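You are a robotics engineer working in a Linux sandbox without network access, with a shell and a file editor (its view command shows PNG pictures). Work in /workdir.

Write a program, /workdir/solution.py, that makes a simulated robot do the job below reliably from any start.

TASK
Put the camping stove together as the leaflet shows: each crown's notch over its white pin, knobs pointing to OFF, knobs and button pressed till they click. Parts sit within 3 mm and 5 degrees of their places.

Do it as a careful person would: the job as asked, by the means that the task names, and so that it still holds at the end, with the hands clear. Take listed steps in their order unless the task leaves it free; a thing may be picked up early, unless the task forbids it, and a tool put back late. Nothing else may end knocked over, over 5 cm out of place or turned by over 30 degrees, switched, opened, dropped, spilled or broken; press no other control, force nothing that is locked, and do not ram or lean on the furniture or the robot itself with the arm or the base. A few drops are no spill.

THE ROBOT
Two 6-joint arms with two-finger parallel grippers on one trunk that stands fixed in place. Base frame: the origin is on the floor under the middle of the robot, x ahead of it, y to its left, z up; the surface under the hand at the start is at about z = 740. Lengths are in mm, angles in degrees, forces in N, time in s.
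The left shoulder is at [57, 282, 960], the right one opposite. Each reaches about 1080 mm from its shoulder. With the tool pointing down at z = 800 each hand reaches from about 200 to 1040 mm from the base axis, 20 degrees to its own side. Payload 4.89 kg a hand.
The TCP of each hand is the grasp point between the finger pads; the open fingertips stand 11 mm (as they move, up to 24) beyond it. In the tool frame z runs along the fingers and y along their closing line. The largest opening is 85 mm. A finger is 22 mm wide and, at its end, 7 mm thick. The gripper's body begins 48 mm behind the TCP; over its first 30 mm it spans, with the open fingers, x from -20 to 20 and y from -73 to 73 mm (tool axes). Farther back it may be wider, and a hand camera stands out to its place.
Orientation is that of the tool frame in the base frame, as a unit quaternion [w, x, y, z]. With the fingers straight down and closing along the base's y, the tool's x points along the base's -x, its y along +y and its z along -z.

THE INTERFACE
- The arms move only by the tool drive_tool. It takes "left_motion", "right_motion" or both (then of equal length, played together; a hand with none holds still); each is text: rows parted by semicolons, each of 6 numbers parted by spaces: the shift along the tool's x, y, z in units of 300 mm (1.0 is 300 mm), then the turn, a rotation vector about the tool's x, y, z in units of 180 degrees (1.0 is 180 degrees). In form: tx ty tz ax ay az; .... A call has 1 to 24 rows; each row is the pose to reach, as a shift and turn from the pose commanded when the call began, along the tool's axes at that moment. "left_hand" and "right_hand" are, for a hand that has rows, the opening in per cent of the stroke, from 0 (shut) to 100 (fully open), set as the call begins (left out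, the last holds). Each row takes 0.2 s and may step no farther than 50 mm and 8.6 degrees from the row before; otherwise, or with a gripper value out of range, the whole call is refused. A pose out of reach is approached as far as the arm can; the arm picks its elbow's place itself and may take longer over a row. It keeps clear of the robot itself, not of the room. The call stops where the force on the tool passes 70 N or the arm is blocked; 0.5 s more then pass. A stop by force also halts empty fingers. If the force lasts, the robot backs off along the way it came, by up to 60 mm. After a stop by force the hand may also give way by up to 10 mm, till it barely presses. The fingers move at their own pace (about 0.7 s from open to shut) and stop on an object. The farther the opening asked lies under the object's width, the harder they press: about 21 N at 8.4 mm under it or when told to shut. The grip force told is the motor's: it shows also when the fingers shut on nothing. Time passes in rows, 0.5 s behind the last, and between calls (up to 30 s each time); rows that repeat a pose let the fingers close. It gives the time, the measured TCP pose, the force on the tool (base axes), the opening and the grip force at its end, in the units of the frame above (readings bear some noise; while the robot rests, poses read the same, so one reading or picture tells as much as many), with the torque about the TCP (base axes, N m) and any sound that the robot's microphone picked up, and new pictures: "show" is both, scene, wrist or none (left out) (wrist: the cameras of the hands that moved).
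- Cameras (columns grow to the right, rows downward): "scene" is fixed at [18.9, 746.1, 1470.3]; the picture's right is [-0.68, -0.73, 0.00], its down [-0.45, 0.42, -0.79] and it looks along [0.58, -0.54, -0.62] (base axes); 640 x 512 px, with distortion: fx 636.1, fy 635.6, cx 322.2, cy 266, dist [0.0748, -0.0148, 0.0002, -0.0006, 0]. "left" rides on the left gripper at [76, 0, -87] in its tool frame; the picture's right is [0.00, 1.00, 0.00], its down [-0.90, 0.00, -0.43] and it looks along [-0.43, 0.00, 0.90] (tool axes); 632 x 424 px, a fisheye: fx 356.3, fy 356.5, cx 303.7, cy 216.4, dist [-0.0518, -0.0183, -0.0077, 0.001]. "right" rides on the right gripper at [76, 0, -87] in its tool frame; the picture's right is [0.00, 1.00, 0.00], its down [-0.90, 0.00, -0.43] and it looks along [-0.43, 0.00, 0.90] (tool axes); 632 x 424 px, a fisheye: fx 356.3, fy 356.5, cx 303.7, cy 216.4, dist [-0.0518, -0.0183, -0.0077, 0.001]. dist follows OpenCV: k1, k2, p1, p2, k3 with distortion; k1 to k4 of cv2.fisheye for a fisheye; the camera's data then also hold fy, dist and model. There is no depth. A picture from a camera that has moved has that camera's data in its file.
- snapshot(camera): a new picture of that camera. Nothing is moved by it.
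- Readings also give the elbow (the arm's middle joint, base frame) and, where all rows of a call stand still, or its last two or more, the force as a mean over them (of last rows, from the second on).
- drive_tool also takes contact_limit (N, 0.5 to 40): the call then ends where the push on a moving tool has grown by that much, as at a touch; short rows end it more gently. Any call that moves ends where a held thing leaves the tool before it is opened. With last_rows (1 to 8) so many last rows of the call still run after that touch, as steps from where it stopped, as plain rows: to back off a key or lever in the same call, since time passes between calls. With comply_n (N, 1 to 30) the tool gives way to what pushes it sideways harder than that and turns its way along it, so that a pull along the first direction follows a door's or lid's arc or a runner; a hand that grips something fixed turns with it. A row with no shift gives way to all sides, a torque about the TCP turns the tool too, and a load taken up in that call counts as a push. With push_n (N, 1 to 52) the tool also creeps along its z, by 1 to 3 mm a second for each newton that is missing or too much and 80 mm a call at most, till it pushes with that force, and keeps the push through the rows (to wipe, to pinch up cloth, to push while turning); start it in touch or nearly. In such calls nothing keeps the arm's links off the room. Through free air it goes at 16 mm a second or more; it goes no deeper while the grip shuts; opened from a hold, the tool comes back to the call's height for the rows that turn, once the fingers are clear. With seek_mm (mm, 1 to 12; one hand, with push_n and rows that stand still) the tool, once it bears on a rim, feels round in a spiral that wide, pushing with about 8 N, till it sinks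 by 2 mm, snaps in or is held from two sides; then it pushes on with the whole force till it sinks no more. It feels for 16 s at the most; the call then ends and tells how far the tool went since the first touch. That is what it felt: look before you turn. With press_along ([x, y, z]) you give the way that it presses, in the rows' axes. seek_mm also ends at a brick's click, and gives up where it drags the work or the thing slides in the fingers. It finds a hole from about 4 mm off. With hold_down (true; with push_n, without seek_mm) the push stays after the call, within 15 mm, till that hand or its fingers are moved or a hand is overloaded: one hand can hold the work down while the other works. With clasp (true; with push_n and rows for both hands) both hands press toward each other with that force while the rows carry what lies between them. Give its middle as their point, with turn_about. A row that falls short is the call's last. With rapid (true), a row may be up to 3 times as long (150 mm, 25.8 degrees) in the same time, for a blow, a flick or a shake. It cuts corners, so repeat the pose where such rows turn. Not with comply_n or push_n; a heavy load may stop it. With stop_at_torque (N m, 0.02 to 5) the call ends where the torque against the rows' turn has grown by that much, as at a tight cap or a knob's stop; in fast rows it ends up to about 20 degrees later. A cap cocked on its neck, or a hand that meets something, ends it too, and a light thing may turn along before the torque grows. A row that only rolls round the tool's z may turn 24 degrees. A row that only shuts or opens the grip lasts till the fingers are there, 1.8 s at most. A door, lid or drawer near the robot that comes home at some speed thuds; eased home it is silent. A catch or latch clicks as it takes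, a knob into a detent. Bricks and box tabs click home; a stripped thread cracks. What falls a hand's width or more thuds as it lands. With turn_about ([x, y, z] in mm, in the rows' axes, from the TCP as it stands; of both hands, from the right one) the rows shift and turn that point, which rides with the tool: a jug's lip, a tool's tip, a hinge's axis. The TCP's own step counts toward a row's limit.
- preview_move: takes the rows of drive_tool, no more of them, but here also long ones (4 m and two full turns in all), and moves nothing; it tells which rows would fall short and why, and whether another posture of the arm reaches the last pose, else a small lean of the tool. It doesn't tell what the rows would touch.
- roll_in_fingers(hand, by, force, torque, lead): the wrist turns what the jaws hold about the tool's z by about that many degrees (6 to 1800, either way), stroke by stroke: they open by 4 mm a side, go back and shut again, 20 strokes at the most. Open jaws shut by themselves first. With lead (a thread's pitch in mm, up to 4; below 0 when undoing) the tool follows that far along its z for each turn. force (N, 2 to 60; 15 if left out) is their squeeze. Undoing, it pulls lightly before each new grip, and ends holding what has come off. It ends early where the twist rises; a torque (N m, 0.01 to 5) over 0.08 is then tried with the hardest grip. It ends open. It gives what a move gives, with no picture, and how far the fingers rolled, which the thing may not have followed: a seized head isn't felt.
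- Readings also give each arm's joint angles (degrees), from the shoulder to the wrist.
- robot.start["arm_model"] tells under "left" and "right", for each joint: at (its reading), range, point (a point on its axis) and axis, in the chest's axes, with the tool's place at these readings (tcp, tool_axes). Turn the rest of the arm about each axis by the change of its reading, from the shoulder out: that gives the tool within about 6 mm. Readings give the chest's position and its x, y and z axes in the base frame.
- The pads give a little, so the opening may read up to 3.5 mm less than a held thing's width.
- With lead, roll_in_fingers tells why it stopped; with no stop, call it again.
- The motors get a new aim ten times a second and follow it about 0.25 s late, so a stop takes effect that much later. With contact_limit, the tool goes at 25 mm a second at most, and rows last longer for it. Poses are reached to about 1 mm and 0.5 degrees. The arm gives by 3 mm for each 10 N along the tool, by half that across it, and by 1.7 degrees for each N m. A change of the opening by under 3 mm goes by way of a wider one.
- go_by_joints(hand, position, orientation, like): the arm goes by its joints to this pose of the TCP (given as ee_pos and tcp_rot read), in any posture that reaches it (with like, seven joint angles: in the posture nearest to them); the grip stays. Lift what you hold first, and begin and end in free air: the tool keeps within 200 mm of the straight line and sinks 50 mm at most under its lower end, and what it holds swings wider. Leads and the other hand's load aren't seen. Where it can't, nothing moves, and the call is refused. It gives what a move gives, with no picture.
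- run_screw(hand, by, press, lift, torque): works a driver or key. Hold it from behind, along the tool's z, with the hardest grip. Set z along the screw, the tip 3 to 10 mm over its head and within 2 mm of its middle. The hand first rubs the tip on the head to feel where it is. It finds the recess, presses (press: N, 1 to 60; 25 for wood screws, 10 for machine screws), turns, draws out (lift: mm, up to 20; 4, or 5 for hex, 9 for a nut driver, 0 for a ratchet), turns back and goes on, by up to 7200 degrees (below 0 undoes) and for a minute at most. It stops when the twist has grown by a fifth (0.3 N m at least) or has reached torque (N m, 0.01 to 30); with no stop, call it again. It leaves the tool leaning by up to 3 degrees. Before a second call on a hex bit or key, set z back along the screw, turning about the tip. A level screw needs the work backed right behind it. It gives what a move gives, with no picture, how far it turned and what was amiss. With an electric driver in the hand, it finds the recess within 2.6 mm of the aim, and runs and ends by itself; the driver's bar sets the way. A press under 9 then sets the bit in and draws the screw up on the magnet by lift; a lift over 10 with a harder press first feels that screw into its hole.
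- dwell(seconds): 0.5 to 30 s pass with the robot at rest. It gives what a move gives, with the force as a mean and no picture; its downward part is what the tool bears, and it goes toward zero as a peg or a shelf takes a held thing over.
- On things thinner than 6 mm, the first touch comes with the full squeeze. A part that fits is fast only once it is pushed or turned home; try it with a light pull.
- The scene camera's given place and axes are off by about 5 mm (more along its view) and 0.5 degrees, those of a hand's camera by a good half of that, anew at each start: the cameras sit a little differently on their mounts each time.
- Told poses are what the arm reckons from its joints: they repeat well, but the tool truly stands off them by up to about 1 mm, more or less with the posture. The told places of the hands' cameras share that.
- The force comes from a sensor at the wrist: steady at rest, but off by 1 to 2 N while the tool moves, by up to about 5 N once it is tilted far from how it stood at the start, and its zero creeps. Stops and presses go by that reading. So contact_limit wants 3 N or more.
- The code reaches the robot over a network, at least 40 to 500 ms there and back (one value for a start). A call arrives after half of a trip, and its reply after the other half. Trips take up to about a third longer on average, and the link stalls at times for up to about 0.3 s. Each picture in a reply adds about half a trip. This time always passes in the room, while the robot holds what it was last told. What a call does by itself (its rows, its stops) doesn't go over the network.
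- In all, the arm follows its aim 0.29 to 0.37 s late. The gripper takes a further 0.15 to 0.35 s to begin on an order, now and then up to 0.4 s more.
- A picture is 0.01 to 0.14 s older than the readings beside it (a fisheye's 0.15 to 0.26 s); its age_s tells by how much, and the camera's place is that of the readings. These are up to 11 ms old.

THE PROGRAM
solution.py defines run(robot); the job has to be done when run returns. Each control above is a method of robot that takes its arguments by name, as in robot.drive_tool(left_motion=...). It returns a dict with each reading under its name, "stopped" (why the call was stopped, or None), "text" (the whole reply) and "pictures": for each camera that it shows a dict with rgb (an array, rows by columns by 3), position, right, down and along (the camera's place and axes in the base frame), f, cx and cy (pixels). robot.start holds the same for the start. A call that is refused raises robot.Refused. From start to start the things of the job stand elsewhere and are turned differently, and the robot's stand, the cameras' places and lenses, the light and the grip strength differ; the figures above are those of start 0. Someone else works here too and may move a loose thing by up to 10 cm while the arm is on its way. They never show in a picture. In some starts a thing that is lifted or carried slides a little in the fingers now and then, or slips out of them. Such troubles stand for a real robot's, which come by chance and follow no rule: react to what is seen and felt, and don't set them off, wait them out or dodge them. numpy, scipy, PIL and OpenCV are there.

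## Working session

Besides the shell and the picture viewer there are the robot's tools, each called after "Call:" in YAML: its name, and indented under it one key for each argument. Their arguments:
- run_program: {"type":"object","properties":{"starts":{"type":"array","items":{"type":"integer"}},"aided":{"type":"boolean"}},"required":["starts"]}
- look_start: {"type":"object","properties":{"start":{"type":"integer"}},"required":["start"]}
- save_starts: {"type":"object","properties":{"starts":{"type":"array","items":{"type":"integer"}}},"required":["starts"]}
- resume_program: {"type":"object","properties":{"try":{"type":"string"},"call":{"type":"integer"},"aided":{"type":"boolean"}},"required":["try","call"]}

Start 0 reads:
clock: 0.0
left_ee_pos: [637.1, 273.3, 1029.2]
left_tcp_rot: [0.001, 0.0, 1.0, -0.001]
left_ft_force: [0.0, 0.0, 0.0]
left_moment: [0.0, 0.0, 0.0]
left_opening: 85.1
left_grip_force: 0.1
left_joint angles: [1.2, 13.8, 0.0, 91.3, 105.1, 89.9, 1.2]
left_elbow: [161.1, 411.0, 1372.9]
right_ee_pos: [641.4, -194.6, 1053.1]
right_tcp_rot: [0.0, 0.0, 1.0, 0.0]
right_ft_force: [0.0, 0.0, 0.0]
right_moment: [0.0, 0.0, 0.0]
right_opening: 85.1
right_grip_force: 0.1
right_joint angles: [8.8, 16.9, 0.0, 83.6, 100.6, 90.0, 8.8]
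right_elbow: [180.9, -394.1, 1366.8]
chest position: [-0.1, -0.1, 960.1]
chest axes: [[1.0, 0.0, 0.0], [0.0, 1.0, 0.0], [0.0, 0.0, 1.0]]
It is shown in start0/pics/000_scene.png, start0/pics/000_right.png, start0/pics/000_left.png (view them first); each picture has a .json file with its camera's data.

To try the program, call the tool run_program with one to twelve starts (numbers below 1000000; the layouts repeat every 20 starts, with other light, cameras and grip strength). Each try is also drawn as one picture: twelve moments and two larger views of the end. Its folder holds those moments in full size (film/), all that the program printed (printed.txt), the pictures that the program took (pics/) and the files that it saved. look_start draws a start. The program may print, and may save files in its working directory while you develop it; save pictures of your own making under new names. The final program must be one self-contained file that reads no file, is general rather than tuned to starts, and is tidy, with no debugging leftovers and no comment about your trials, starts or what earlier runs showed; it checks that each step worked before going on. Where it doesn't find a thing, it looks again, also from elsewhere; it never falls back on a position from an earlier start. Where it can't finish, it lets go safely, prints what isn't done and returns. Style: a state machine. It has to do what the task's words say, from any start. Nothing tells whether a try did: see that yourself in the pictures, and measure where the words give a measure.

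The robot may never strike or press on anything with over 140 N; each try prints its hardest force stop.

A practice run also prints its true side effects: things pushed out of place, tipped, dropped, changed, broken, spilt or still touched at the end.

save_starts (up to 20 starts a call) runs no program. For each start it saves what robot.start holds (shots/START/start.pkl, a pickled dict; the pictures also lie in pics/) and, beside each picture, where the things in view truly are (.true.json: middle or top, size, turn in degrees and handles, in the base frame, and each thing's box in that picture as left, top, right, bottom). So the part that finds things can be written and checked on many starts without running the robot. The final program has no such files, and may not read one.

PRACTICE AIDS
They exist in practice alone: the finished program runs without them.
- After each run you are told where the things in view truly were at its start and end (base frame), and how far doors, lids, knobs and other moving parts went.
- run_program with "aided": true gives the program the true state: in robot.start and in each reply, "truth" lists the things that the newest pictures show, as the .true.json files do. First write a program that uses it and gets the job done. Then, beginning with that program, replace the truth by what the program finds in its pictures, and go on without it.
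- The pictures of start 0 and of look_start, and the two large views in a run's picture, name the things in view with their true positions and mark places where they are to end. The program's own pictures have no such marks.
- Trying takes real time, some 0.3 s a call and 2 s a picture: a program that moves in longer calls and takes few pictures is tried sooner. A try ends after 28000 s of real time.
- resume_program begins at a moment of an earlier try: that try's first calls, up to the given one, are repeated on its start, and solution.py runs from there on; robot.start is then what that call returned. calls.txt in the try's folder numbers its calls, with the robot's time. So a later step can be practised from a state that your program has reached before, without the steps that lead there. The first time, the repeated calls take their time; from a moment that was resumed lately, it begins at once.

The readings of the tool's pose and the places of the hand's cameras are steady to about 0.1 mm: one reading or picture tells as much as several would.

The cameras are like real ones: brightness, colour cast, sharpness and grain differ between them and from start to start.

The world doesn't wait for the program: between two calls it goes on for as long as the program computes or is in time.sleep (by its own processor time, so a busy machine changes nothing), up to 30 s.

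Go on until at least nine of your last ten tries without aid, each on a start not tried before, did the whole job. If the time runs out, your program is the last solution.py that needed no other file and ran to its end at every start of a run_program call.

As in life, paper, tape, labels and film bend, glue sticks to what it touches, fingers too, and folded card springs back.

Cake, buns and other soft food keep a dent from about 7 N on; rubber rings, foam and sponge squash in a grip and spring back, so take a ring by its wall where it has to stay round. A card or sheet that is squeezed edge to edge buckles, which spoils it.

```bash
cd /workdir; ls -laR . | head -50; cat start0/pics/*.json; nproc; free -g; python3 -c "import cv2, scipy, numpy; print(cv2.__version__, scipy.__version__, numpy.__version__)"
```

```text
.:
total 16
drwxr-xr-x  4 agent agent 4096 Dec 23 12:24 .
drwxr-xr-x 22 root  root  4096 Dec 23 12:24 ..
drwxr-xr-x  2 agent agent 4096 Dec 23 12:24 pics
drwxr-xr-x  3 agent agent 4096 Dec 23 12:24 start0

./pics:
total 8
drwxr-xr-x 2 agent agent 4096 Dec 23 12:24 .
drwxr-xr-x 4 agent agent 4096 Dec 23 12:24 ..

./start0:
total 12
drwxr-xr-x 3 agent agent 4096 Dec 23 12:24 .
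drwxr-xr-x 4 agent agent 4096 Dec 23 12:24 ..
drwxr-xr-x 2 agent agent 4096 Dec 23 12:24 pics

./start0/pics:
total 1044
drwxr-xr-x 2 agent agent   4096 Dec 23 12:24 .
drwxr-xr-x 3 agent agent   4096 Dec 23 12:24 ..
-rw-r--r-- 1 agent agent    271 Jan  1  1970 000_left.json
-rw-r--r-- 1 agent agent 358994 Jan  1  1970 000_left.png
-rw-r--r-- 1 agent agent    272 Jan  1  1970 000_right.json
-rw-r--r-- 1 agent agent 306758 Jan  1  1970 000_right.png
-rw-r--r-- 1 agent agent    275 Jan  1  1970 000_scene.json
-rw-r--r-- 1 agent agent 376958 Jan  1  1970 000_scene.png
{"position": [559.6, 272.5, 1116.5], "right": [0.0002, 1.0, -0.0028], "down": [0.9022, 0.0011, 0.4313], "along": [0.4313, -0.0026, -0.9022], "f": 356.3, "cx": 303.7, "cy": 216.4, "fy": 356.5, "dist": [-0.0518, -0.0183, -0.0077, 0.001], "model": "fisheye", "age_s": 0.206}{"position": [564.7, -194.5, 1138.7], "right": [-0.0006, 1.0, -0.0008], "down": [0.9024, 0.0009, 0.4308], "along": [0.4308, -0.0005, -0.9024], "f": 356.3, "cx": 303.7, "cy": 216.4, "fy": 356.5, "dist": [-0.0518, -0.0183, -0.0077, 0.001], "model": "fisheye", "age_s": 0.22}{"position": [18.9, 746.1, 1470.3], "right": [-0.6818, -0.7316, 0.0], "down": [-0.4522, 0.4214, -0.7861], "along": [0.5751, -0.5359, -0.6181], "f": 636.1, "cx": 322.2, "cy": 266.0, "fy": 635.6, "dist": [0.0748, -0.0148, 0.0002, -0.0006, 0], "model": "radial", "age_s": 0.034}2
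               total        used        free      shared  buff/cache   available
Mem:               3           0           3           0           0           3
Swap:              0           0           0
4.12.0 1.16.1 2.3.5
```

View /workdir/start0/pics/000_scene.png

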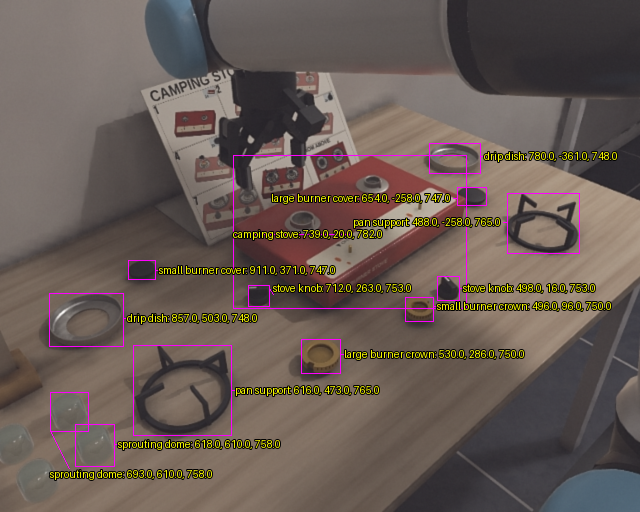

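View /workdir/start0/pics/000_right.png

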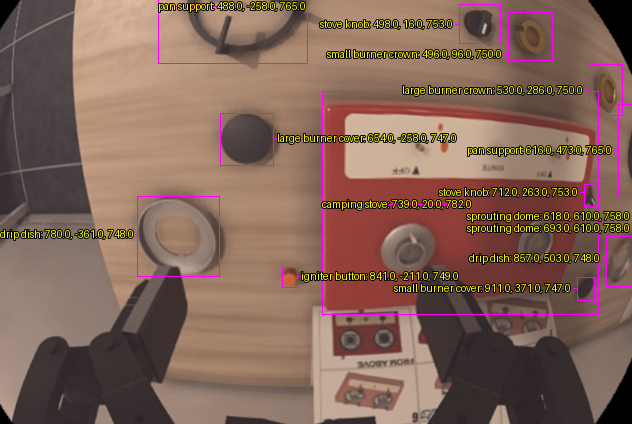

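View /workdir/start0/pics/000_left.png

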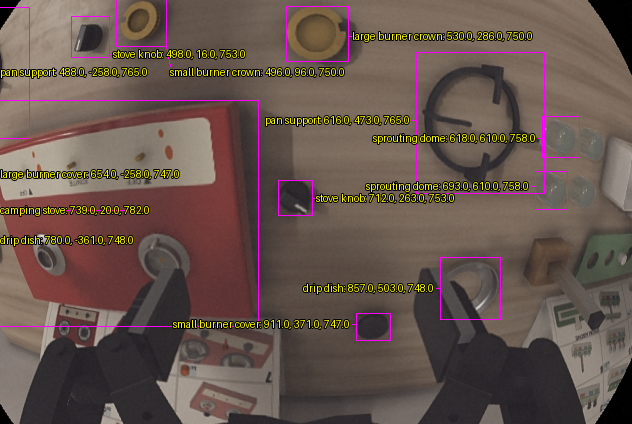

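Call:
save_starts:
  starts: [0,1,2,3,4,5,6,7,8,9,10,11,12,13,14,15,16,17,18,19]

```text
shots/0: start.pkl, pics/000_scene.true.json, pics/000_right.true.json, pics/000_left.true.json
shots/1: start.pkl, pics/000_scene.true.json, pics/000_right.true.json, pics/000_left.true.json
shots/2: start.pkl, pics/000_scene.true.json, pics/000_right.true.json, pics/000_left.true.json
shots/3: start.pkl, pics/000_scene.true.json, pics/000_right.true.json, pics/000_left.true.json
shots/4: start.pkl, pics/000_scene.true.json, pics/000_right.true.json, pics/000_left.true.json
shots/5: start.pkl, pics/000_scene.true.json, pics/000_right.true.json, pics/000_left.true.json
shots/6: start.pkl, pics/000_scene.true.json, pics/000_right.true.json, pics/000_left.true.json
shots/7: start.pkl, pics/000_scene.true.json, pics/000_right.true.json, pics/000_left.true.json
shots/8: start.pkl, pics/000_scene.true.json, pics/000_right.true.json, pics/000_left.true.json
shots/9: start.pkl, pics/000_scene.true.json, pics/000_right.true.json, pics/000_left.true.json
shots/10: start.pkl, pics/000_scene.true.json, pics/000_right.true.json, pics/000_left.true.json
shots/11: start.pkl, pics/000_scene.true.json, pics/000_right.true.json, pics/000_left.true.json
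shots/12: start.pkl, pics/000_scene.true.json, pics/000_right.true.json, pics/000_left.true.json
shots/13: start.pkl, pics/000_scene.true.json, pics/000_right.true.json, pics/000_left.true.json
shots/14: start.pkl, pics/000_scene.true.json, pics/000_right.true.json, pics/000_left.true.json
shots/15: start.pkl, pics/000_scene.true.json, pics/000_right.true.json, pics/000_left.true.json
shots/16: start.pkl, pics/000_scene.true.json, pics/000_right.true.json, pics/000_left.true.json
shots/17: start.pkl, pics/000_scene.true.json, pics/000_right.true.json, pics/000_left.true.json
shots/18: start.pkl, pics/000_scene.true.json, pics/000_right.true.json, pics/000_left.true.json
shots/19: start.pkl, pics/000_scene.true.json, pics/000_right.true.json, pics/000_left.true.json
```

Call:
look_start:
  start: 1

```text
clock: 0.0
left_ee_pos: [578.0, 177.4, 1030.8]
left_tcp_rot: [0.0, 0.001, 1.0, 0.0]
left_ft_force: [0.0, 0.0, 0.0]
left_moment: [0.0, 0.0, 0.0]
left_opening: 85.1
left_grip_force: 0.0
left_joint angles: [11.5, 10.6, 0.0, 94.9, 105.5, 90.0, 11.4]
left_elbow: [134.9, 396.9, 1377.9]
right_ee_pos: [658.2, -256.6, 1093.1]
right_tcp_rot: [0.0, 0.0, 1.0, 0.0]
right_ft_force: [0.0, 0.0, 0.0]
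right_moment: [0.0, 0.0, 0.0]
right_opening: 85.1
right_grip_force: 0.1
right_joint angles: [2.8, 15.7, 0.0, 79.3, 95.0, 90.0, 2.8]
right_elbow: [174.9, -407.0, 1369.0]
chest position: [0.0, 0.1, 960.0]
chest axes: [[1.0, 0.0, 0.0], [0.0, 1.0, 0.0], [0.0, 0.0, 1.0]]
pictures: runs/002_start1/pics/000_scene.png, runs/002_start1/pics/000_right.png, runs/002_start1/pics/000_left.png
```

```bash
cd /workdir; ls shots/0 shots/0/pics; for c in scene right left; do cat shots/0/pics/000_$c.true.json; echo; done; python3 -c "
import pickle
s=pickle.load(open('shots/0/start.pkl','rb'))
for k,v in s.items():
    if k=='pictures':
        for c,p in v.items(): print(c,{a:(b if a!='rgb' else b.shape) for a,b in p.items()})
    else: print(k,':',v)
"
```

```text
shots/0:
pics
start.pkl

shots/0/pics:
000_left.json
000_left.png
000_left.true.json
000_right.json
000_right.png
000_right.true.json
000_scene.json
000_scene.png
000_scene.true.json
{"time_s": 0.0, "things": [{"name": "camping stove", "centre": [739.0, 20.0, 782.0], "size": [380.0, 270.0, 84.0], "yaw": -88.0, "tilt": 0, "foot_top_z": [740.0, 824.0], "box": [233, 155, 466, 308]}, {"name": "drip dish", "centre": [857.0, 503.0, 748.0], "size": [110.0, 110.0, 16.0], "yaw": 2.0, "tilt": 0, "foot_top_z": [740.0, 756.0], "box": [49, 293, 123, 346]}, {"name": "pan support", "centre": [616.0, 473.0, 765.0], "size": [128.0, 128.0, 50.0], "yaw": -140.0, "tilt": 0, "foot_top_z": [740.0, 790.0], "box": [133, 345, 231, 435]}, {"name": "large burner crown", "centre": [530.0, 286.0, 750.0], "size": [57.0, 57.0, 21.0], "yaw": -164.0, "tilt": 0, "foot_top_z": [740.0, 761.0], "box": [301, 339, 340, 373]}, {"name": "large burner cover", "centre": [654.0, -258.0, 747.0], "size": [58.0, 58.0, 14.0], "yaw": 127.0, "tilt": 0, "foot_top_z": [740.0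, 754.0], "box": [457, 187, 486, 205]}, {"name": "drip dish", "centre": [780.0, -361.0, 748.0], "size": [110.0, 110.0, 16.0], "yaw": 73.0, "tilt": 0, "foot_top_z": [740.0, 756.0], "box": [429, 143, 480, 173]}, {"name": "pan support", "centre": [488.0, -258.0, 765.0], "size": [128.0, 128.0, 50.0], "yaw": -152.0, "tilt": 0, "foot_top_z": [740.0, 790.0], "box": [507, 193, 579, 253]}, {"name": "small burner crown", "centre": [496.0, 96.0, 750.0], "size": [45.0, 45.0, 21.0], "yaw": -16.0, "tilt": 0, "foot_top_z": [740.0, 761.0], "box": [405, 297, 433, 321]}, {"name": "small burner cover", "centre": [911.0, 371.0, 747.0], "size": [46.0, 46.0, 14.0], "yaw": -160.0, "tilt": 0, "foot_top_z": [740.0, 754.0], "box": [128, 260, 155, 279]}, {"name": "stove knob", "centre": [712.0, 263.0, 753.0], "size": [33.0, 34.0, 27.0], "yaw": -35.0, "tilt": 0, "foot_top_z": [740.0, 767.0], "box": [248, 285, 269, 306]}, {"name": "stove knob", "centre": [498.0, 16.0, 753.0], "size": [33.0, 34.0, 27.0], "yaw": -109.0, "tilt": 0, "foot_top_z": [740.0, 767.0], "box": [437, 276, 459, 300]}, {"name": "igniter button", "centre": [841.0, -211.0, 749.0], "size": [21.0, 21.0, 18.0], "yaw": 127.0, "tilt": 0, "foot_top_z": [740.0, 758.0]}, {"name": "sprouting dome", "centre": [618.0, 610.0, 758.0], "size": [42.0, 42.0, 37.0], "yaw": 90.0, "tilt": 0, "foot_top_z": [740.0, 777.0], "box": [75, 424, 114, 466]}, {"name": "sprouting dome", "centre": [693.0, 610.0, 758.0], "size": [42.0, 42.0, 37.0], "yaw": 90.0, "tilt": 0, "foot_top_z": [740.0, 777.0], "box": [50, 392, 88, 431]}]}
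{"time_s": 0.0, "things": [{"name": "camping stove", "centre": [739.0, 20.0, 782.0], "size": [380.0, 270.0, 84.0], "yaw": -88.0, "tilt": 0, "foot_top_z": [740.0, 824.0], "box": [322, 91, 598, 314]}, {"name": "drip dish", "centre": [857.0, 503.0, 748.0], "size": [110.0, 110.0, 16.0], "yaw": 2.0, "tilt": 0, "foot_top_z": [740.0, 756.0], "box": [606, 236, 636, 286]}, {"name": "pan support", "centre": [616.0, 473.0, 765.0], "size": [128.0, 128.0, 50.0], "yaw": -140.0, "tilt": 0, "foot_top_z": [740.0, 790.0], "box": [618, 104, 663, 197]}, {"name": "large burner crown", "centre": [530.0, 286.0, 750.0], "size": [57.0, 57.0, 21.0], "yaw": -164.0, "tilt": 0, "foot_top_z": [740.0, 761.0], "box": [589, 64, 622, 115]}, {"name": "large burner cover", "centre": [654.0, -258.0, 747.0], "size": [58.0, 58.0, 14.0], "yaw": 127.0, "tilt": 0, "foot_top_z": [740.0, 754.0], "box": [220, 113, 273, 165]}, {"name": "drip dish", "centre": [780.0, -361.0, 748.0], "size": [110.0, 110.0, 16.0], "yaw": 73.0, "tilt": 0, "foot_top_z": [740.0, 756.0], "box": [137, 196, 219, 276]}, {"name": "pan support", "centre": [488.0, -258.0, 765.0], "size": [128.0, 128.0, 50.0], "yaw": -152.0, "tilt": 0, "foot_top_z": [740.0, 790.0], "box": [158, -66, 307, 63]}, {"name": "small burner crown", "centre": [496.0, 96.0, 750.0], "size": [45.0, 45.0, 21.0], "yaw": -16.0, "tilt": 0, "foot_top_z": [740.0, 761.0], "box": [508, 12, 552, 60]}, {"name": "small burner cover", "centre": [911.0, 371.0, 747.0], "size": [46.0, 46.0, 14.0], "yaw": -160.0, "tilt": 0, "foot_top_z": [740.0, 754.0], "box": [577, 277, 594, 300]}, {"name": "stove knob", "centre": [712.0, 263.0, 753.0], "size": [33.0, 34.0, 27.0], "yaw": -35.0, "tilt": 0, "foot_top_z": [740.0, 767.0], "box": [584, 184, 595, 206]}, {"name": "stove knob", "centre": [498.0, 16.0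, 753.0], "size": [33.0, 34.0, 27.0], "yaw": -109.0, "tilt": 0, "foot_top_z": [740.0, 767.0], "box": [459, 4, 500, 43]}, {"name": "igniter button", "centre": [841.0, -211.0, 749.0], "size": [21.0, 21.0, 18.0], "yaw": 127.0, "tilt": 0, "foot_top_z": [740.0, 758.0], "box": [282, 267, 297, 287]}, {"name": "sprouting dome", "centre": [618.0, 610.0, 758.0], "size": [42.0, 42.0, 37.0], "yaw": 90.0, "tilt": 0, "foot_top_z": [740.0, 777.0], "box": [653, 150, 661, 173]}, {"name": "sprouting dome", "centre": [693.0, 610.0, 758.0], "size": [42.0, 42.0, 37.0], "yaw": 90.0, "tilt": 0, "foot_top_z": [740.0, 777.0], "box": [650, 181, 663, 205]}]}
{"time_s": 0.0, "things": [{"name": "camping stove", "centre": [739.0, 20.0, 782.0], "size": [380.0, 270.0, 84.0], "yaw": -88.0, "tilt": 0, "foot_top_z": [740.0, 824.0], "box": [-9, 100, 258, 326]}, {"name": "drip dish", "centre": [857.0, 503.0, 748.0], "size": [110.0, 110.0, 16.0], "yaw": 2.0, "tilt": 0, "foot_top_z": [740.0, 756.0], "box": [440, 257, 500, 319]}, {"name": "pan support", "centre": [616.0, 473.0, 765.0], "size": [128.0, 128.0, 50.0], "yaw": -140.0, "tilt": 0, "foot_top_z": [740.0, 790.0], "box": [416, 52, 544, 193]}, {"name": "large burner crown", "centre": [530.0, 286.0, 750.0], "size": [57.0, 57.0, 21.0], "yaw": -164.0, "tilt": 0, "foot_top_z": [740.0, 761.0], "box": [286, 6, 348, 61]}, {"name": "large burner cover", "centre": [654.0, -258.0, 747.0], "size": [58.0, 58.0, 14.0], "yaw": 127.0, "tilt": 0, "foot_top_z": [740.0, 754.0], "box": [-21, 155, -2, 192]}, {"name": "drip dish", "centre": [780.0, -361.0, 748.0], "size": [110.0, 110.0, 16.0], "yaw": 73.0, "tilt": 0, "foot_top_z": [740.0, 756.0], "box": [-32, 211, -1, 266]}, {"name": "pan support", "centre": [488.0, -258.0, 765.0], "size": [128.0, 128.0, 50.0], "yaw": -152.0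, "tilt": 0, "foot_top_z": [740.0, 790.0], "box": [-49, 7, 29, 138]}, {"name": "small burner crown", "centre": [496.0, 96.0, 750.0], "size": [45.0, 45.0, 21.0], "yaw": -16.0, "tilt": 0, "foot_top_z": [740.0, 761.0], "box": [116, -5, 166, 46]}, {"name": "small burner cover", "centre": [911.0, 371.0, 747.0], "size": [46.0, 46.0, 14.0], "yaw": -160.0, "tilt": 0, "foot_top_z": [740.0, 754.0], "box": [356, 313, 390, 340]}, {"name": "stove knob", "centre": [712.0, 263.0, 753.0], "size": [33.0, 34.0, 27.0], "yaw": -35.0, "tilt": 0, "foot_top_z": [740.0, 767.0], "box": [278, 180, 312, 215]}, {"name": "stove knob", "centre": [498.0, 16.0, 753.0], "size": [33.0, 34.0, 27.0], "yaw": -109.0, "tilt": 0, "foot_top_z": [740.0, 767.0], "box": [71, 16, 109, 57]}, {"name": "igniter button", "centre": [841.0, -211.0, 749.0], "size": [21.0, 21.0, 18.0], "yaw": 127.0, "tilt": 0, "foot_top_z": [740.0, 758.0]}, {"name": "sprouting dome", "centre": [618.0, 610.0, 758.0], "size": [42.0, 42.0, 37.0], "yaw": 90.0, "tilt": 0, "foot_top_z": [740.0, 777.0], "box": [542, 116, 579, 157]}, {"name": "sprouting dome", "centre": [693.0, 610.0, 758.0], "size": [42.0, 42.0, 37.0], "yaw": 90.0, "tilt": 0, "foot_top_z": [740.0, 777.0], "box": [535, 171, 567, 209]}]}
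stopped : None
text : clock: 0.0
left_ee_pos: [637.1, 273.3, 1029.2]
left_tcp_rot: [0.001, 0.0, 1.0, -0.001]
left_ft_force: [0.0, 0.0, 0.0]
left_moment: [0.0, 0.0, 0.0]
left_opening: 85.1
left_grip_force: 0.1
left_joint angles: [1.2, 13.8, 0.0, 91.3, 105.1, 89.9, 1.2]
left_elbow: [161.1, 411.0, 1372.9]
right_ee_pos: [641.4, -194.6, 1053.1]
right_tcp_rot: [0.0, 0.0, 1.0, 0.0]
right_ft_force: [0.0, 0.0, 0.0]
right_moment: [0.0, 0.0, 0.0]
right_opening: 85.1
right_grip_force: 0.1
right_joint angles: [8.8, 16.9, 0.0, 83.6, 100.6, 90.0, 8.8]
right_elbow: [180.9, -394.1, 1366.8]
chest position: [-0.1, -0.1, 960.1]
chest axes: [[1.0, 0.0, 0.0], [0.0, 1.0, 0.0], [0.0, 0.0, 1.0]]
clock : 0.0
left_ee_pos : [637.1, 273.3, 1029.2]
left_tcp_rot : [0.001, 0.0, 1.0, -0.001]
left_ft_force : [0.0, 0.0, 0.0]
left_moment : [0.0, 0.0, 0.0]
left_opening : 85.1
left_grip_force : 0.1
left_joint angles : [1.2, 13.8, 0.0, 91.3, 105.1, 89.9, 1.2]
left_elbow : [161.1, 411.0, 1372.9]
right_ee_pos : [641.4, -194.6, 1053.1]
right_tcp_rot : [0.0, 0.0, 1.0, 0.0]
right_ft_force : [0.0, 0.0, 0.0]
right_moment : [0.0, 0.0, 0.0]
right_opening : 85.1
right_grip_force : 0.1
right_joint angles : [8.8, 16.9, 0.0, 83.6, 100.6, 90.0, 8.8]
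right_elbow : [180.9, -394.1, 1366.8]
chest position : [-0.1, -0.1, 960.1]
chest axes : [[1.0, 0.0, 0.0], [0.0, 1.0, 0.0], [0.0, 0.0, 1.0]]
scene {'position': array([  18.9,  746.1, 1470.3]), 'right': array([-0.6818, -0.7316,  0.    ]), 'down': array([-0.4522,  0.4214, -0.7861]), 'along': array([ 0.5751, -0.5359, -0.6181]), 'f': 636.1, 'cx': 322.2, 'cy': 266.0, 'fy': 635.6, 'dist': array([ 0.0748, -0.0148,  0.0002, -0.0006,  0.    ]), 'model': 'radial', 'age_s': 0.034, 'rgb': (512, 640, 3)}
right {'position': array([ 564.7, -194.5, 1138.7]), 'right': array([-6.e-04,  1.e+00, -8.e-04]), 'down': array([9.024e-01, 9.000e-04, 4.308e-01]), 'along': array([ 4.308e-01, -5.000e-04, -9.024e-01]), 'f': 356.3, 'cx': 303.7, 'cy': 216.4, 'fy': 356.5, 'dist': array([-0.0518, -0.0183, -0.0077,  0.001 ]), 'model': 'fisheye', 'age_s': 0.22, 'rgb': (424, 632, 3)}
left {'position': array([ 559.6,  272.5, 1116.5]), 'right': array([ 2.0e-04,  1.0e+00, -2.8e-03]), 'down': array([0.9022, 0.0011, 0.4313]), 'along': array([ 0.4313, -0.0026, -0.9022]), 'f': 356.3, 'cx': 303.7, 'cy': 216.4, 'fy': 356.5, 'dist': array([-0.0518, -0.0183, -0.0077,  0.001 ]), 'model': 'fisheye', 'age_s': 0.206, 'rgb': (424, 632, 3)}
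arm_model : {'left': {'at': [1.22, 13.78, 0.0, 91.25, 105.11, 89.89, 1.22], 'range': [[-170.0, 170.0], [-95.0, 112.0], [0.0, 0.0], [2.0, 164.0], [-66.0, 273.0], [-170.0, 170.0], [-175.0, 175.0]], 'point': [[60.0, 420.0, 0.0], [57.1, 282.0, 0.0], [57.1, 282.0, 0.0], [161.1, 410.8, 412.8], [539.6, 402.8, 311.1], [536.9, 275.8, 311.1], [637.0, 273.5, 211.2]], 'axis': [[0.0, 0.0, -1.0], [0.0212, 0.9998, 0.0], [0.0, 0.0, 0.0], [0.0212, 0.9998, 0.0], [-0.0212, -0.9998, 0.0], [0.9998, -0.0212, 0.0012], [-0.0012, 0.0019, 1.0]], 'slides': [False, False, False, False, False, False, False], 'tcp': [637.2, 273.3, 69.1], 'tool_axes': [[-1.0, 0.0, -0.0012], [0.0, 1.0, -0.0019], [0.0012, -0.0019, -1.0]]}, 'right': {'at': [8.79, 16.89, 0.0, 83.64, 100.57, 89.99, 8.75], 'range': [[-170.0, 170.0], [-95.0, 112.0], [0.0, 0.0], [2.0, 164.0], [-66.0, 273.0], [-170.0, 170.0], [-175.0, 175.0]], 'point': [[60.0, -420.0, 0.0], [38.9, -283.6, 0.0], [38.9, -283.6, 0.0], [181.0, -394.2, 406.7], [561.9, -335.3, 335.0], [542.4, -209.8, 335.0], [641.3, -194.5, 235.1]], 'axis': [[0.0, 0.0, 1.0], [-0.1529, 0.9882, 0.0], [0.0, 0.0, 0.0], [-0.1529, 0.9882, 0.0], [0.1529, -0.9882, 0.0], [-0.9882, -0.1529, -0.0006], [0.0006, 0.0003, -1.0]], 'slides': [False, False, False, False, False, False, False], 'tcp': [641.4, -194.4, 93.0], 'tool_axes': [[-1.0, -0.0007, -0.0006], [-0.0007, 1.0, 0.0003], [0.0006, 0.0003, -1.0]]}}
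```

View /workdir/runs/002_start1/pics/000_scene.png

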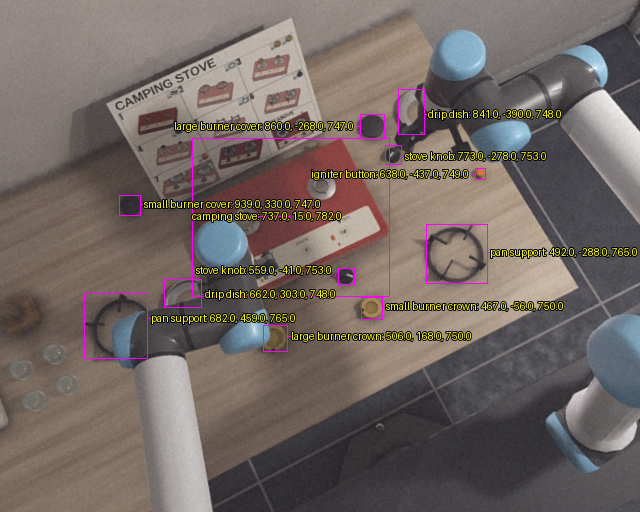

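```bash
cd /workdir; mkdir -p dev; cat > dev/lay.py <<'E'
import json,pickle,numpy as np,cv2
for s in range(20):
    st=pickle.load(open(f'shots/{s}/start.pkl','rb'))
    th={}
    for c in ['scene','left','right']:
        for t in json.load(open(f'shots/{s}/pics/000_{c}.true.json'))['things']:
            th[(t['name'],tuple(t['centre']))]=t
    print('---',s,st['left_ee_pos'],st['right_ee_pos'],st['chest position'],st['pictures']['scene']['position'],st['pictures']['scene']['f'], st['pictures']['left']['f'])
    for k,t in sorted(th.items()):
        print('   ',t['name'],t['centre'],t['size'],t['yaw'],t['tilt'],t['foot_top_z'])
E
python3 dev/lay.py | head -150
python3 - <<'E'
import cv2,numpy as np
for k in range(0,20,4):
    ims=[cv2.imread(f'/workdir/shots/{s}/pics/000_scene.png') for s in range(k,k+4)]
    cv2.imwrite(f'/workdir/dev/sc{k}.png',np.vstack([np.hstack(ims[:2]),np.hstack(ims[2:])]))
E
```

```text
--- 0 [637.1, 273.3, 1029.2] [641.4, -194.6, 1053.1] [-0.1, -0.1, 960.1] [  18.9  746.1 1470.3] 636.1 356.3
    camping stove [739.0, 20.0, 782.0] [380.0, 270.0, 84.0] -88.0 0 [740.0, 824.0]
    drip dish [780.0, -361.0, 748.0] [110.0, 110.0, 16.0] 73.0 0 [740.0, 756.0]
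    drip dish [857.0, 503.0, 748.0] [110.0, 110.0, 16.0] 2.0 0 [740.0, 756.0]
    igniter button [841.0, -211.0, 749.0] [21.0, 21.0, 18.0] 127.0 0 [740.0, 758.0]
    large burner cover [654.0, -258.0, 747.0] [58.0, 58.0, 14.0] 127.0 0 [740.0, 754.0]
    large burner crown [530.0, 286.0, 750.0] [57.0, 57.0, 21.0] -164.0 0 [740.0, 761.0]
    pan support [488.0, -258.0, 765.0] [128.0, 128.0, 50.0] -152.0 0 [740.0, 790.0]
    pan support [616.0, 473.0, 765.0] [128.0, 128.0, 50.0] -140.0 0 [740.0, 790.0]
    small burner cover [911.0, 371.0, 747.0] [46.0, 46.0, 14.0] -160.0 0 [740.0, 754.0]
    small burner crown [496.0, 96.0, 750.0] [45.0, 45.0, 21.0] -16.0 0 [740.0, 761.0]
    sprouting dome [618.0, 610.0, 758.0] [42.0, 42.0, 37.0] 90.0 0 [740.0, 777.0]
    sprouting dome [693.0, 610.0, 758.0] [42.0, 42.0, 37.0] 90.0 0 [740.0, 777.0]
    stove knob [498.0, 16.0, 753.0] [33.0, 34.0, 27.0] -109.0 0 [740.0, 767.0]
    stove knob [712.0, 263.0, 753.0] [33.0, 34.0, 27.0] -35.0 0 [740.0, 767.0]
--- 1 [578.0, 177.4, 1030.8] [658.2, -256.6, 1093.1] [0.0, 0.1, 960.0] [ 256.   174.4 2295.3] 697.9 356.3
    camping stove [737.0, 15.0, 782.0] [380.0, 270.0, 84.0] -91.0 0 [740.0, 824.0]
    drip dish [662.0, 303.0, 748.0] [110.0, 110.0, 16.0] -87.0 0 [740.0, 756.0]
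    drip dish [841.0, -390.0, 748.0] [110.0, 110.0, 16.0] -69.0 0 [740.0, 756.0]
    igniter button [638.0, -437.0, 749.0] [21.0, 21.0, 18.0] -156.0 0 [740.0, 758.0]
    large burner cover [860.0, -268.0, 747.0] [58.0, 58.0, 14.0] -1.0 0 [740.0, 754.0]
    large burner crown [506.0, 168.0, 750.0] [57.0, 57.0, 21.0] -118.0 0 [740.0, 761.0]
    pan support [492.0, -288.0, 765.0] [128.0, 128.0, 50.0] -12.0 0 [740.0, 790.0]
    pan support [682.0, 459.0, 765.0] [128.0, 128.0, 50.0] -74.0 0 [740.0, 790.0]
    small burner cover [939.0, 330.0, 747.0] [46.0, 46.0, 14.0] -122.0 0 [740.0, 754.0]
    small burner crown [467.0, -56.0, 750.0] [45.0, 45.0, 21.0] 169.0 0 [740.0, 761.0]
    stove knob [559.0, -41.0, 753.0] [33.0, 34.0, 27.0] 133.0 0 [740.0, 767.0]
    stove knob [773.0, -278.0, 753.0] [33.0, 34.0, 27.0] 25.0 0 [740.0, 767.0]
--- 2 [650.7, 479.7, 1081.4] [620.0, -105.1, 1058.6] [-0.0, 0.0, 959.8] [ 130.1  306.1 2275.2] 697.9 356.3
    camping stove [721.0, 184.0, 782.0] [380.0, 270.0, 84.0] -92.0 0 [740.0, 824.0]
    drip dish [853.0, 641.0, 748.0] [110.0, 110.0, 16.0] 17.0 0 [740.0, 756.0]
    drip dish [1002.0, -160.0, 748.0] [110.0, 110.0, 16.0] -73.0 0 [740.0, 756.0]
    igniter button [862.0, -129.0, 749.0] [21.0, 21.0, 18.0] -160.0 0 [740.0, 758.0]
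    lamp post [808.0, 795.0, 831.0] [28.0, 18.0, 170.0] -90.0 0 [746.0, 916.0]
    large burner cover [731.0, -101.0, 747.0] [58.0, 58.0, 14.0] 94.0 0 [740.0, 754.0]
    large burner crown [486.0, 414.0, 750.0] [57.0, 57.0, 21.0] -10.0 0 [740.0, 761.0]
    pan support [584.0, 598.0, 765.0] [128.0, 128.0, 50.0] 18.0 0 [740.0, 790.0]
    pan support [682.0, -221.0, 765.0] [128.0, 128.0, 50.0] 83.0 0 [740.0, 790.0]
    small burner cover [819.0, 434.0, 747.0] [46.0, 46.0, 14.0] -126.0 0 [740.0, 754.0]
    small burner crown [414.0, -70.0, 750.0] [45.0, 45.0, 21.0] -46.0 0 [740.0, 761.0]
    sprouting dome [618.0, 760.0, 758.0] [42.0, 42.0, 37.0] 90.0 0 [740.0, 777.0]
    sprouting dome [693.0, 760.0, 758.0] [42.0, 42.0, 37.0] 90.0 0 [740.0, 777.0]
    stove knob [462.0, 197.0, 753.0] [33.0, 34.0, 27.0] 166.0 0 [740.0, 767.0]
    stove knob [800.0, -153.0, 753.0] [33.0, 34.0, 27.0] -16.0 0 [740.0, 767.0]
--- 3 [528.9, 184.8, 1071.3] [662.8, -347.0, 1040.4] [-0.1, -0.0, 959.8] [  60.   797.6 1475. ] 666.6 356.3
    camping stove [595.0, -20.0, 782.0] [380.0, 270.0, 84.0] -90.0 0 [740.0, 824.0]
    drip dish [806.0, 409.0, 748.0] [110.0, 110.0, 16.0] 86.0 0 [740.0, 756.0]
    drip dish [879.0, -421.0, 748.0] [110.0, 110.0, 16.0] 75.0 0 [740.0, 756.0]
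    igniter button [833.0, -211.0, 749.0] [21.0, 21.0, 18.0] 117.0 0 [740.0, 758.0]
    large burner cover [629.0, -260.0, 747.0] [58.0, 58.0, 14.0] 88.0 0 [740.0, 754.0]
    large burner crown [403.0, 181.0, 750.0] [57.0, 57.0, 21.0] -56.0 0 [740.0, 761.0]
    pan support [605.0, 421.0, 765.0] [128.0, 128.0, 50.0] -178.0 0 [740.0, 790.0]
    pan support [611.0, -427.0, 765.0] [128.0, 128.0, 50.0] 146.0 0 [740.0, 790.0]
    small burner cover [498.0, 257.0, 747.0] [46.0, 46.0, 14.0] 90.0 0 [740.0, 754.0]
    small burner crown [371.0, -151.0, 750.0] [45.0, 45.0, 21.0] 115.0 0 [740.0, 761.0]
    stove knob [704.0, 213.0, 753.0] [33.0, 34.0, 27.0] -116.0 0 [740.0, 767.0]
    stove knob [888.0, -255.0, 753.0] [33.0, 34.0, 27.0] 108.0 0 [740.0, 767.0]
    stove leaflet [860.0, 72.0, 873.0] [420.0, 193.0, 265.0] -90.0 0 [740.0, 1005.0]
--- 4 [611.2, 334.2, 1097.0] [594.7, -283.9, 1100.6] [0.0, -0.1, 960.1] [ 143.6  822.  1477.1] 601.5 356.3
    camping stove [534.0, 64.0, 782.0] [380.0, 270.0, 84.0] 5.0 0 [740.0, 824.0]
    drip dish [873.0, -361.0, 748.0] [110.0, 110.0, 16.0] 58.0 0 [740.0, 756.0]
    drip dish [939.0, 457.0, 748.0] [110.0, 110.0, 16.0] -103.0 0 [740.0, 756.0]
    igniter button [746.0, -187.0, 749.0] [21.0, 21.0, 18.0] -153.0 0 [740.0, 758.0]
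    large burner cover [568.0, -195.0, 747.0] [58.0, 58.0, 14.0] -96.0 0 [740.0, 754.0]
    large burner crown [802.0, 88.0, 750.0] [57.0, 57.0, 21.0] -122.0 0 [740.0, 761.0]
    pan support [692.0, -352.0, 765.0] [128.0, 128.0, 50.0] -74.0 0 [740.0, 790.0]
    pan support [699.0, 471.0, 765.0] [128.0, 128.0, 50.0] 47.0 0 [740.0, 790.0]
    small burner cover [934.0, 302.0, 747.0] [46.0, 46.0, 14.0] -4.0 0 [740.0, 754.0]
    small burner crown [814.0, -119.0, 750.0] [45.0, 45.0, 21.0] 119.0 0 [740.0, 761.0]
    sprouting dome [618.0, 610.0, 758.0] [42.0, 42.0, 37.0] 90.0 0 [740.0, 777.0]
    sprouting dome [693.0, 610.0, 758.0] [42.0, 42.0, 37.0] 90.0 0 [740.0, 777.0]
    stove knob [554.0, -307.0, 753.0] [33.0, 34.0, 27.0] 143.0 0 [740.0, 767.0]
    stove knob [601.0, 291.0, 753.0] [33.0, 34.0, 27.0] 88.0 0 [740.0, 767.0]
--- 5 [676.8, 395.4, 1080.8] [595.1, -127.5, 1023.1] [-0.1, -0.1, 959.9] [ 240.9   44.6 1882.3] 576.8 356.3
    camping stove [732.0, 130.0, 782.0] [380.0, 270.0, 84.0] -90.0 0 [740.0, 824.0]
    drip dish [812.0, -310.0, 748.0] [110.0, 110.0, 16.0] -170.0 0 [740.0, 756.0]
    drip dish [933.0, 512.0, 748.0] [110.0, 110.0, 16.0] 108.0 0 [740.0, 756.0]
    igniter button [935.0, -90.0, 749.0] [21.0, 21.0, 18.0] 108.0 0 [740.0, 758.0]
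    lamp post [808.0, 745.0, 831.0] [28.0, 18.0, 170.0] -90.0 0 [746.0, 916.0]
    large burner cover [977.0, -168.0, 747.0] [58.0, 58.0, 14.0] -17.0 0 [740.0, 754.0]
    large burner crown [516.0, 236.0, 750.0] [57.0, 57.0, 21.0] -77.0 0 [740.0, 761.0]
    pan support [594.0, 545.0, 765.0] [128.0, 128.0, 50.0] 155.0 0 [740.0, 790.0]
    pan support [664.0, -262.0, 765.0] [128.0, 128.0, 50.0] 92.0 0 [740.0, 790.0]
    small burner cover [751.0, 373.0, 747.0] [46.0, 46.0, 14.0] -135.0 0 [740.0, 754.0]
    small burner crown [454.0, -142.0, 750.0] [45.0, 45.0, 21.0] -173.0 0 [740.0, 761.0]
    sprouting dome [693.0, 710.0, 758.0] [42.0, 42.0, 37.0] 90.0 0 [740.0, 777.0]
    stove knob [542.0, -77.0, 753.0] [33.0, 34.0, 27.0] -20.0 0 [740.0, 767.0]
    stove knob [793.0, 450.0, 753.0] [33.0, 34.0, 27.0] -32.0 0 [740.0, 767.0]
--- 6 [525.1, 484.2, 1101.6] [560.3, 19.5, 1035.5] [-0.0, 0.1, 959.9] [ 231.5 -614.2 1478.2] 663.0 356.3
    camping stove [606.0, 179.0, 782.0] [380.0, 270.0, 84.0] 167.0 0 [740.0, 824.0]
    drip dish [744.0, 469.0, 748.0] [110.0, 110.0, 16.0] 89.0 0 [740.0, 756.0]
    drip dish [922.0, -161.0, 748.0] [110.0, 110.0, 16.0] 171.0 0 [740.0, 756.0]
    igniter button [794.0, -285.0, 749.0] [21.0, 21.0, 18.0] -167.0 0 [740.0, 758.0]
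    lamp post [758.0, 745.0, 831.0] [28.0, 18.0, 170.0] -90.0 0 [746.0, 916.0]
    large burner cover [677.0, -163.0, 747.0] [58.0, 58.0, 14.0] 16.0 0 [740.0, 754.0]
    large burner crown [537.0, 427.0, 750.0] [57.0, 57.0, 21.0] 66.0 0 [740.0, 761.0]
    pan support [557.0, -307.0, 765.0] [128.0, 128.0, 50.0] -11.0 0 [740.0, 790.0]
    pan support [584.0, 573.0, 765.0] [128.0, 128.0, 50.0] 118.0 0 [740.0, 790.0]
    small burner cover [631.0, 427.0, 747.0] [46.0, 46.0, 14.0] -163.0 0 [740.0, 754.0]
    small burner crown [470.0, -100.0, 750.0] [45.0, 45.0, 21.0] 69.0 0 [740.0, 761.0]
    sprouting dome [568.0, 710.0, 758.0] [42.0, 42.0, 37.0] 90.0 0 [740.0, 777.0]
    sprouting dome [643.0, 710.0, 758.0] [42.0, 42.0, 37.0] 90.0 0 [740.0, 777.0]
    stove knob [786.0, -118.0, 753.0] [33.0, 34.0, 27.0] -64.0 0 [740.0, 767.0]
    stove knob [798.0, 636.0, 753.0] [33.0, 34.0, 27.0] 50.0 0 [740.0, 767.0]
    stove leaflet [942.0, 130.0, 873.0] [420.0, 193.0, 265.0] -90.0 0 [740.0, 1005.0]
--- 7 [604.3, 378.9, 1027.2] [473.1, -38.2, 1115.8] [0.1, -0.1, 960.0] [ 273.9  143.8 1871. ] 554.8 356.3
    camping stove [635.0, 114.0, 782.0] [380.0, 270.0, 84.0] -91.0 0 [740.0, 824.0]
    drip dish [706.0, -253.0, 748.0] [110.0, 110.0, 16.0] -178.0 0 [740.0, 756.0]
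    drip dish [854.0, 490.0, 748.0] [110.0, 110.0, 16.0] 104.0 0 [740.0, 756.0]
    igniter button [721.0, -119.0, 749.0] [21.0, 21.0, 18.0] 122.0 0 [740.0, 758.0]
    lamp post [708.0, 745.0, 831.0] [28.0, 18.0, 170.0] -90.0 0 [746.0, 916.0]
    large burner cover [436.0, 204.0, 747.0] [58.0, 58.0, 14.0] -58.0 0 [740.0, 754.0]
    large burner crown [420.0, 317.0, 750.0] [57.0, 57.0, 21.0] 17.0 0 [740.0, 761.0]
    pan support [503.0, 526.0, 765.0] [128.0, 128.0, 50.0] 94.0 0 [740.0, 790.0]
    pan support [515.0, -263.0, 765.0] [128.0, 128.0, 50.0] -73.0 0 [740.0, 790.0]
    small burner cover [677.0, 502.0, 747.0] [46.0, 46.0, 14.0] 118.0 0 [740.0, 754.0]
    small burner crown [434.0, -77.0, 750.0] [45.0, 45.0, 21.0] 106.0 0 [740.0, 761.0]
    sprouting dome [518.0, 710.0, 758.0] [42.0, 42.0, 37.0] 90.0 0 [740.0, 777.0]
    sprouting dome [593.0, 710.0, 758.0] [42.0, 42.0, 37.0] 90.0 0 [740.0, 777.0]
    stove knob [681.0, 394.0, 753.0] [33.0, 34.0, 27.0] 122.0 0 [740.0, 767.0]
    stove knob [805.0, -165.0, 753.0] [33.0, 34.0, 27.0] 141.0 0 [740.0, 767.0]
    stove leaflet [892.0, 130.0, 873.0] [420.0, 193.0, 265.0] -90.0 0 [740.0, 1005.0]
--- 8 [542.2, 465.4, 1022.8] [555.4, -72.0, 1069.0] [0.1, -0.0, 960.1] [ -492.4 -1543.5  2134.9] 697.9 356.3
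    camping stove [628.0, 130.0, 782.0] [380.0, 270.0, 84.0] -90.0 0 [740.0, 824.0]
    drip dish [729.0, 547.0, 748.0] [110.0, 110.0, 16.0] 61.0 0 [740.0, 756.0]
    drip dish [782.0, -287.0, 748.0] [110.0, 110.0, 16.0] -40.0 0 [740.0, 756.0]
    igniter button [797.0, -161.0, 749.0] [21.0, 21.0, 18.0] -83.0 0 [740.0, 758.0]
    lamp post [708.0, 745.0, 831.0] [28.0, 18.0, 170.0] -90.0 0 [746.0, 916.0]
    large burner cover [702.0, -151.0, 747.0] [58.0, 58.0, 14.0] -51.0 0 [740.0, 754.0]
    large burner crown [597.0, 420.0, 750.0] [57.0, 57.0, 21.0] 168.0 0 [740.0, 761.0]
    pan support [332.0, 475.0, 765.0] [128.0, 128.0, 50.0] 116.0 0 [740.0, 790.0]
    pan support [521.0, -251.0, 765.0] [128.0, 128.0, 50.0] -90.0 0 [740.0, 790.0]
    small burner cover [729.0, 416.0, 747.0] [46.0, 46.0, 14.0] 55.0 0 [740.0, 754.0]
    small burner crown [564.0, -120.0, 750.0] [45.0, 45.0, 21.0] -161.0 0 [740.0, 761.0]
    sprouting dome [518.0, 710.0, 758.0] [42.0, 42.0, 37.0] 90.0 0 [740.0, 777.0]
    sprouting dome [518.0, 785.0, 758.0] [42.0, 42.0, 37.0] 90.0 0 [740.0, 777.0]
    sprouting dome [593.0, 710.0, 758.0] [42.0, 42.0, 37.0] 90.0 0 [740.0, 777.0]
    stove knob [457.0, -24.0, 753.0] [33.0, 34.0, 27.0] 116.0 0 [740.0, 767.0]
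    stove knob [835.0, 411.0, 753.0] [33.0, 34.0, 27.0] -129.0 0 [740.0, 767.0]
--- 9 [509.0, 234.9, 1072.7] [645.0, -258.3, 1098.3] [0.2, -0.0, 959.9] [ 471.9  950.7 1520.7] 539.4 356.3
    camping stove [778.0, 80.0, 782.0] [380.0, 270.0, 84.0] -90.0 0 [740.0, 824.0]
    drip dish [970.0, 510.0, 748.0] [110.0, 110.0, 16.0] -34.0 0 [740.0, 756.0]
    drip dish [1002.0, -316.0, 748.0] [110.0, 110.0, 16.0] -161.0 0 [740.0, 756.0]
    igniter button [865.0, -350.0, 749.0] [21.0, 21.0, 18.0] -29.0 0 [740.0, 758.0]
    large burner cover [843.0, -206.0, 747.0] [58.0, 58.0, 14.0] 85.0 0 [740.0, 754.0]
    large burner crown [552.0, 236.0, 750.0] [57.0, 57.0, 21.0] 65.0 0 [740.0, 761.0]
    pan support [690.0, 480.0, 765.0] [128.0, 128.0, 50.0] 66.0 0 [740.0, 790.0]
    pan support [750.0, -359.0, 765.0] [128.0, 128.0, 50.0] 167.0 0 [740.0, 790.0]
    small burner cover [663.0, 342.0, 747.0] [46.0, 46.0, 14.0] 107.0 0 [740.0, 754.0]
    small burner crown [558.0, -15.0, 750.0] [45.0, 45.0, 21.0] 168.0 0 [740.0, 761.0]Traceback (most recent call last):
  File "/workdir/dev/lay.py", line 10, in <module>
    print('   ',t['name'],t['centre'],t['size'],t['yaw'],t['tilt'],t['foot_top_z'])
    ~~~~~^^^^^^^^^^^^^^^^^^^^^^^^^^^^^^^^^^^^^^^^^^^^^^^^^^^^^^^^^^^^^^^^^^^^^^^^^^
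BrokenPipeError: [Errno 32] Broken pipe
```

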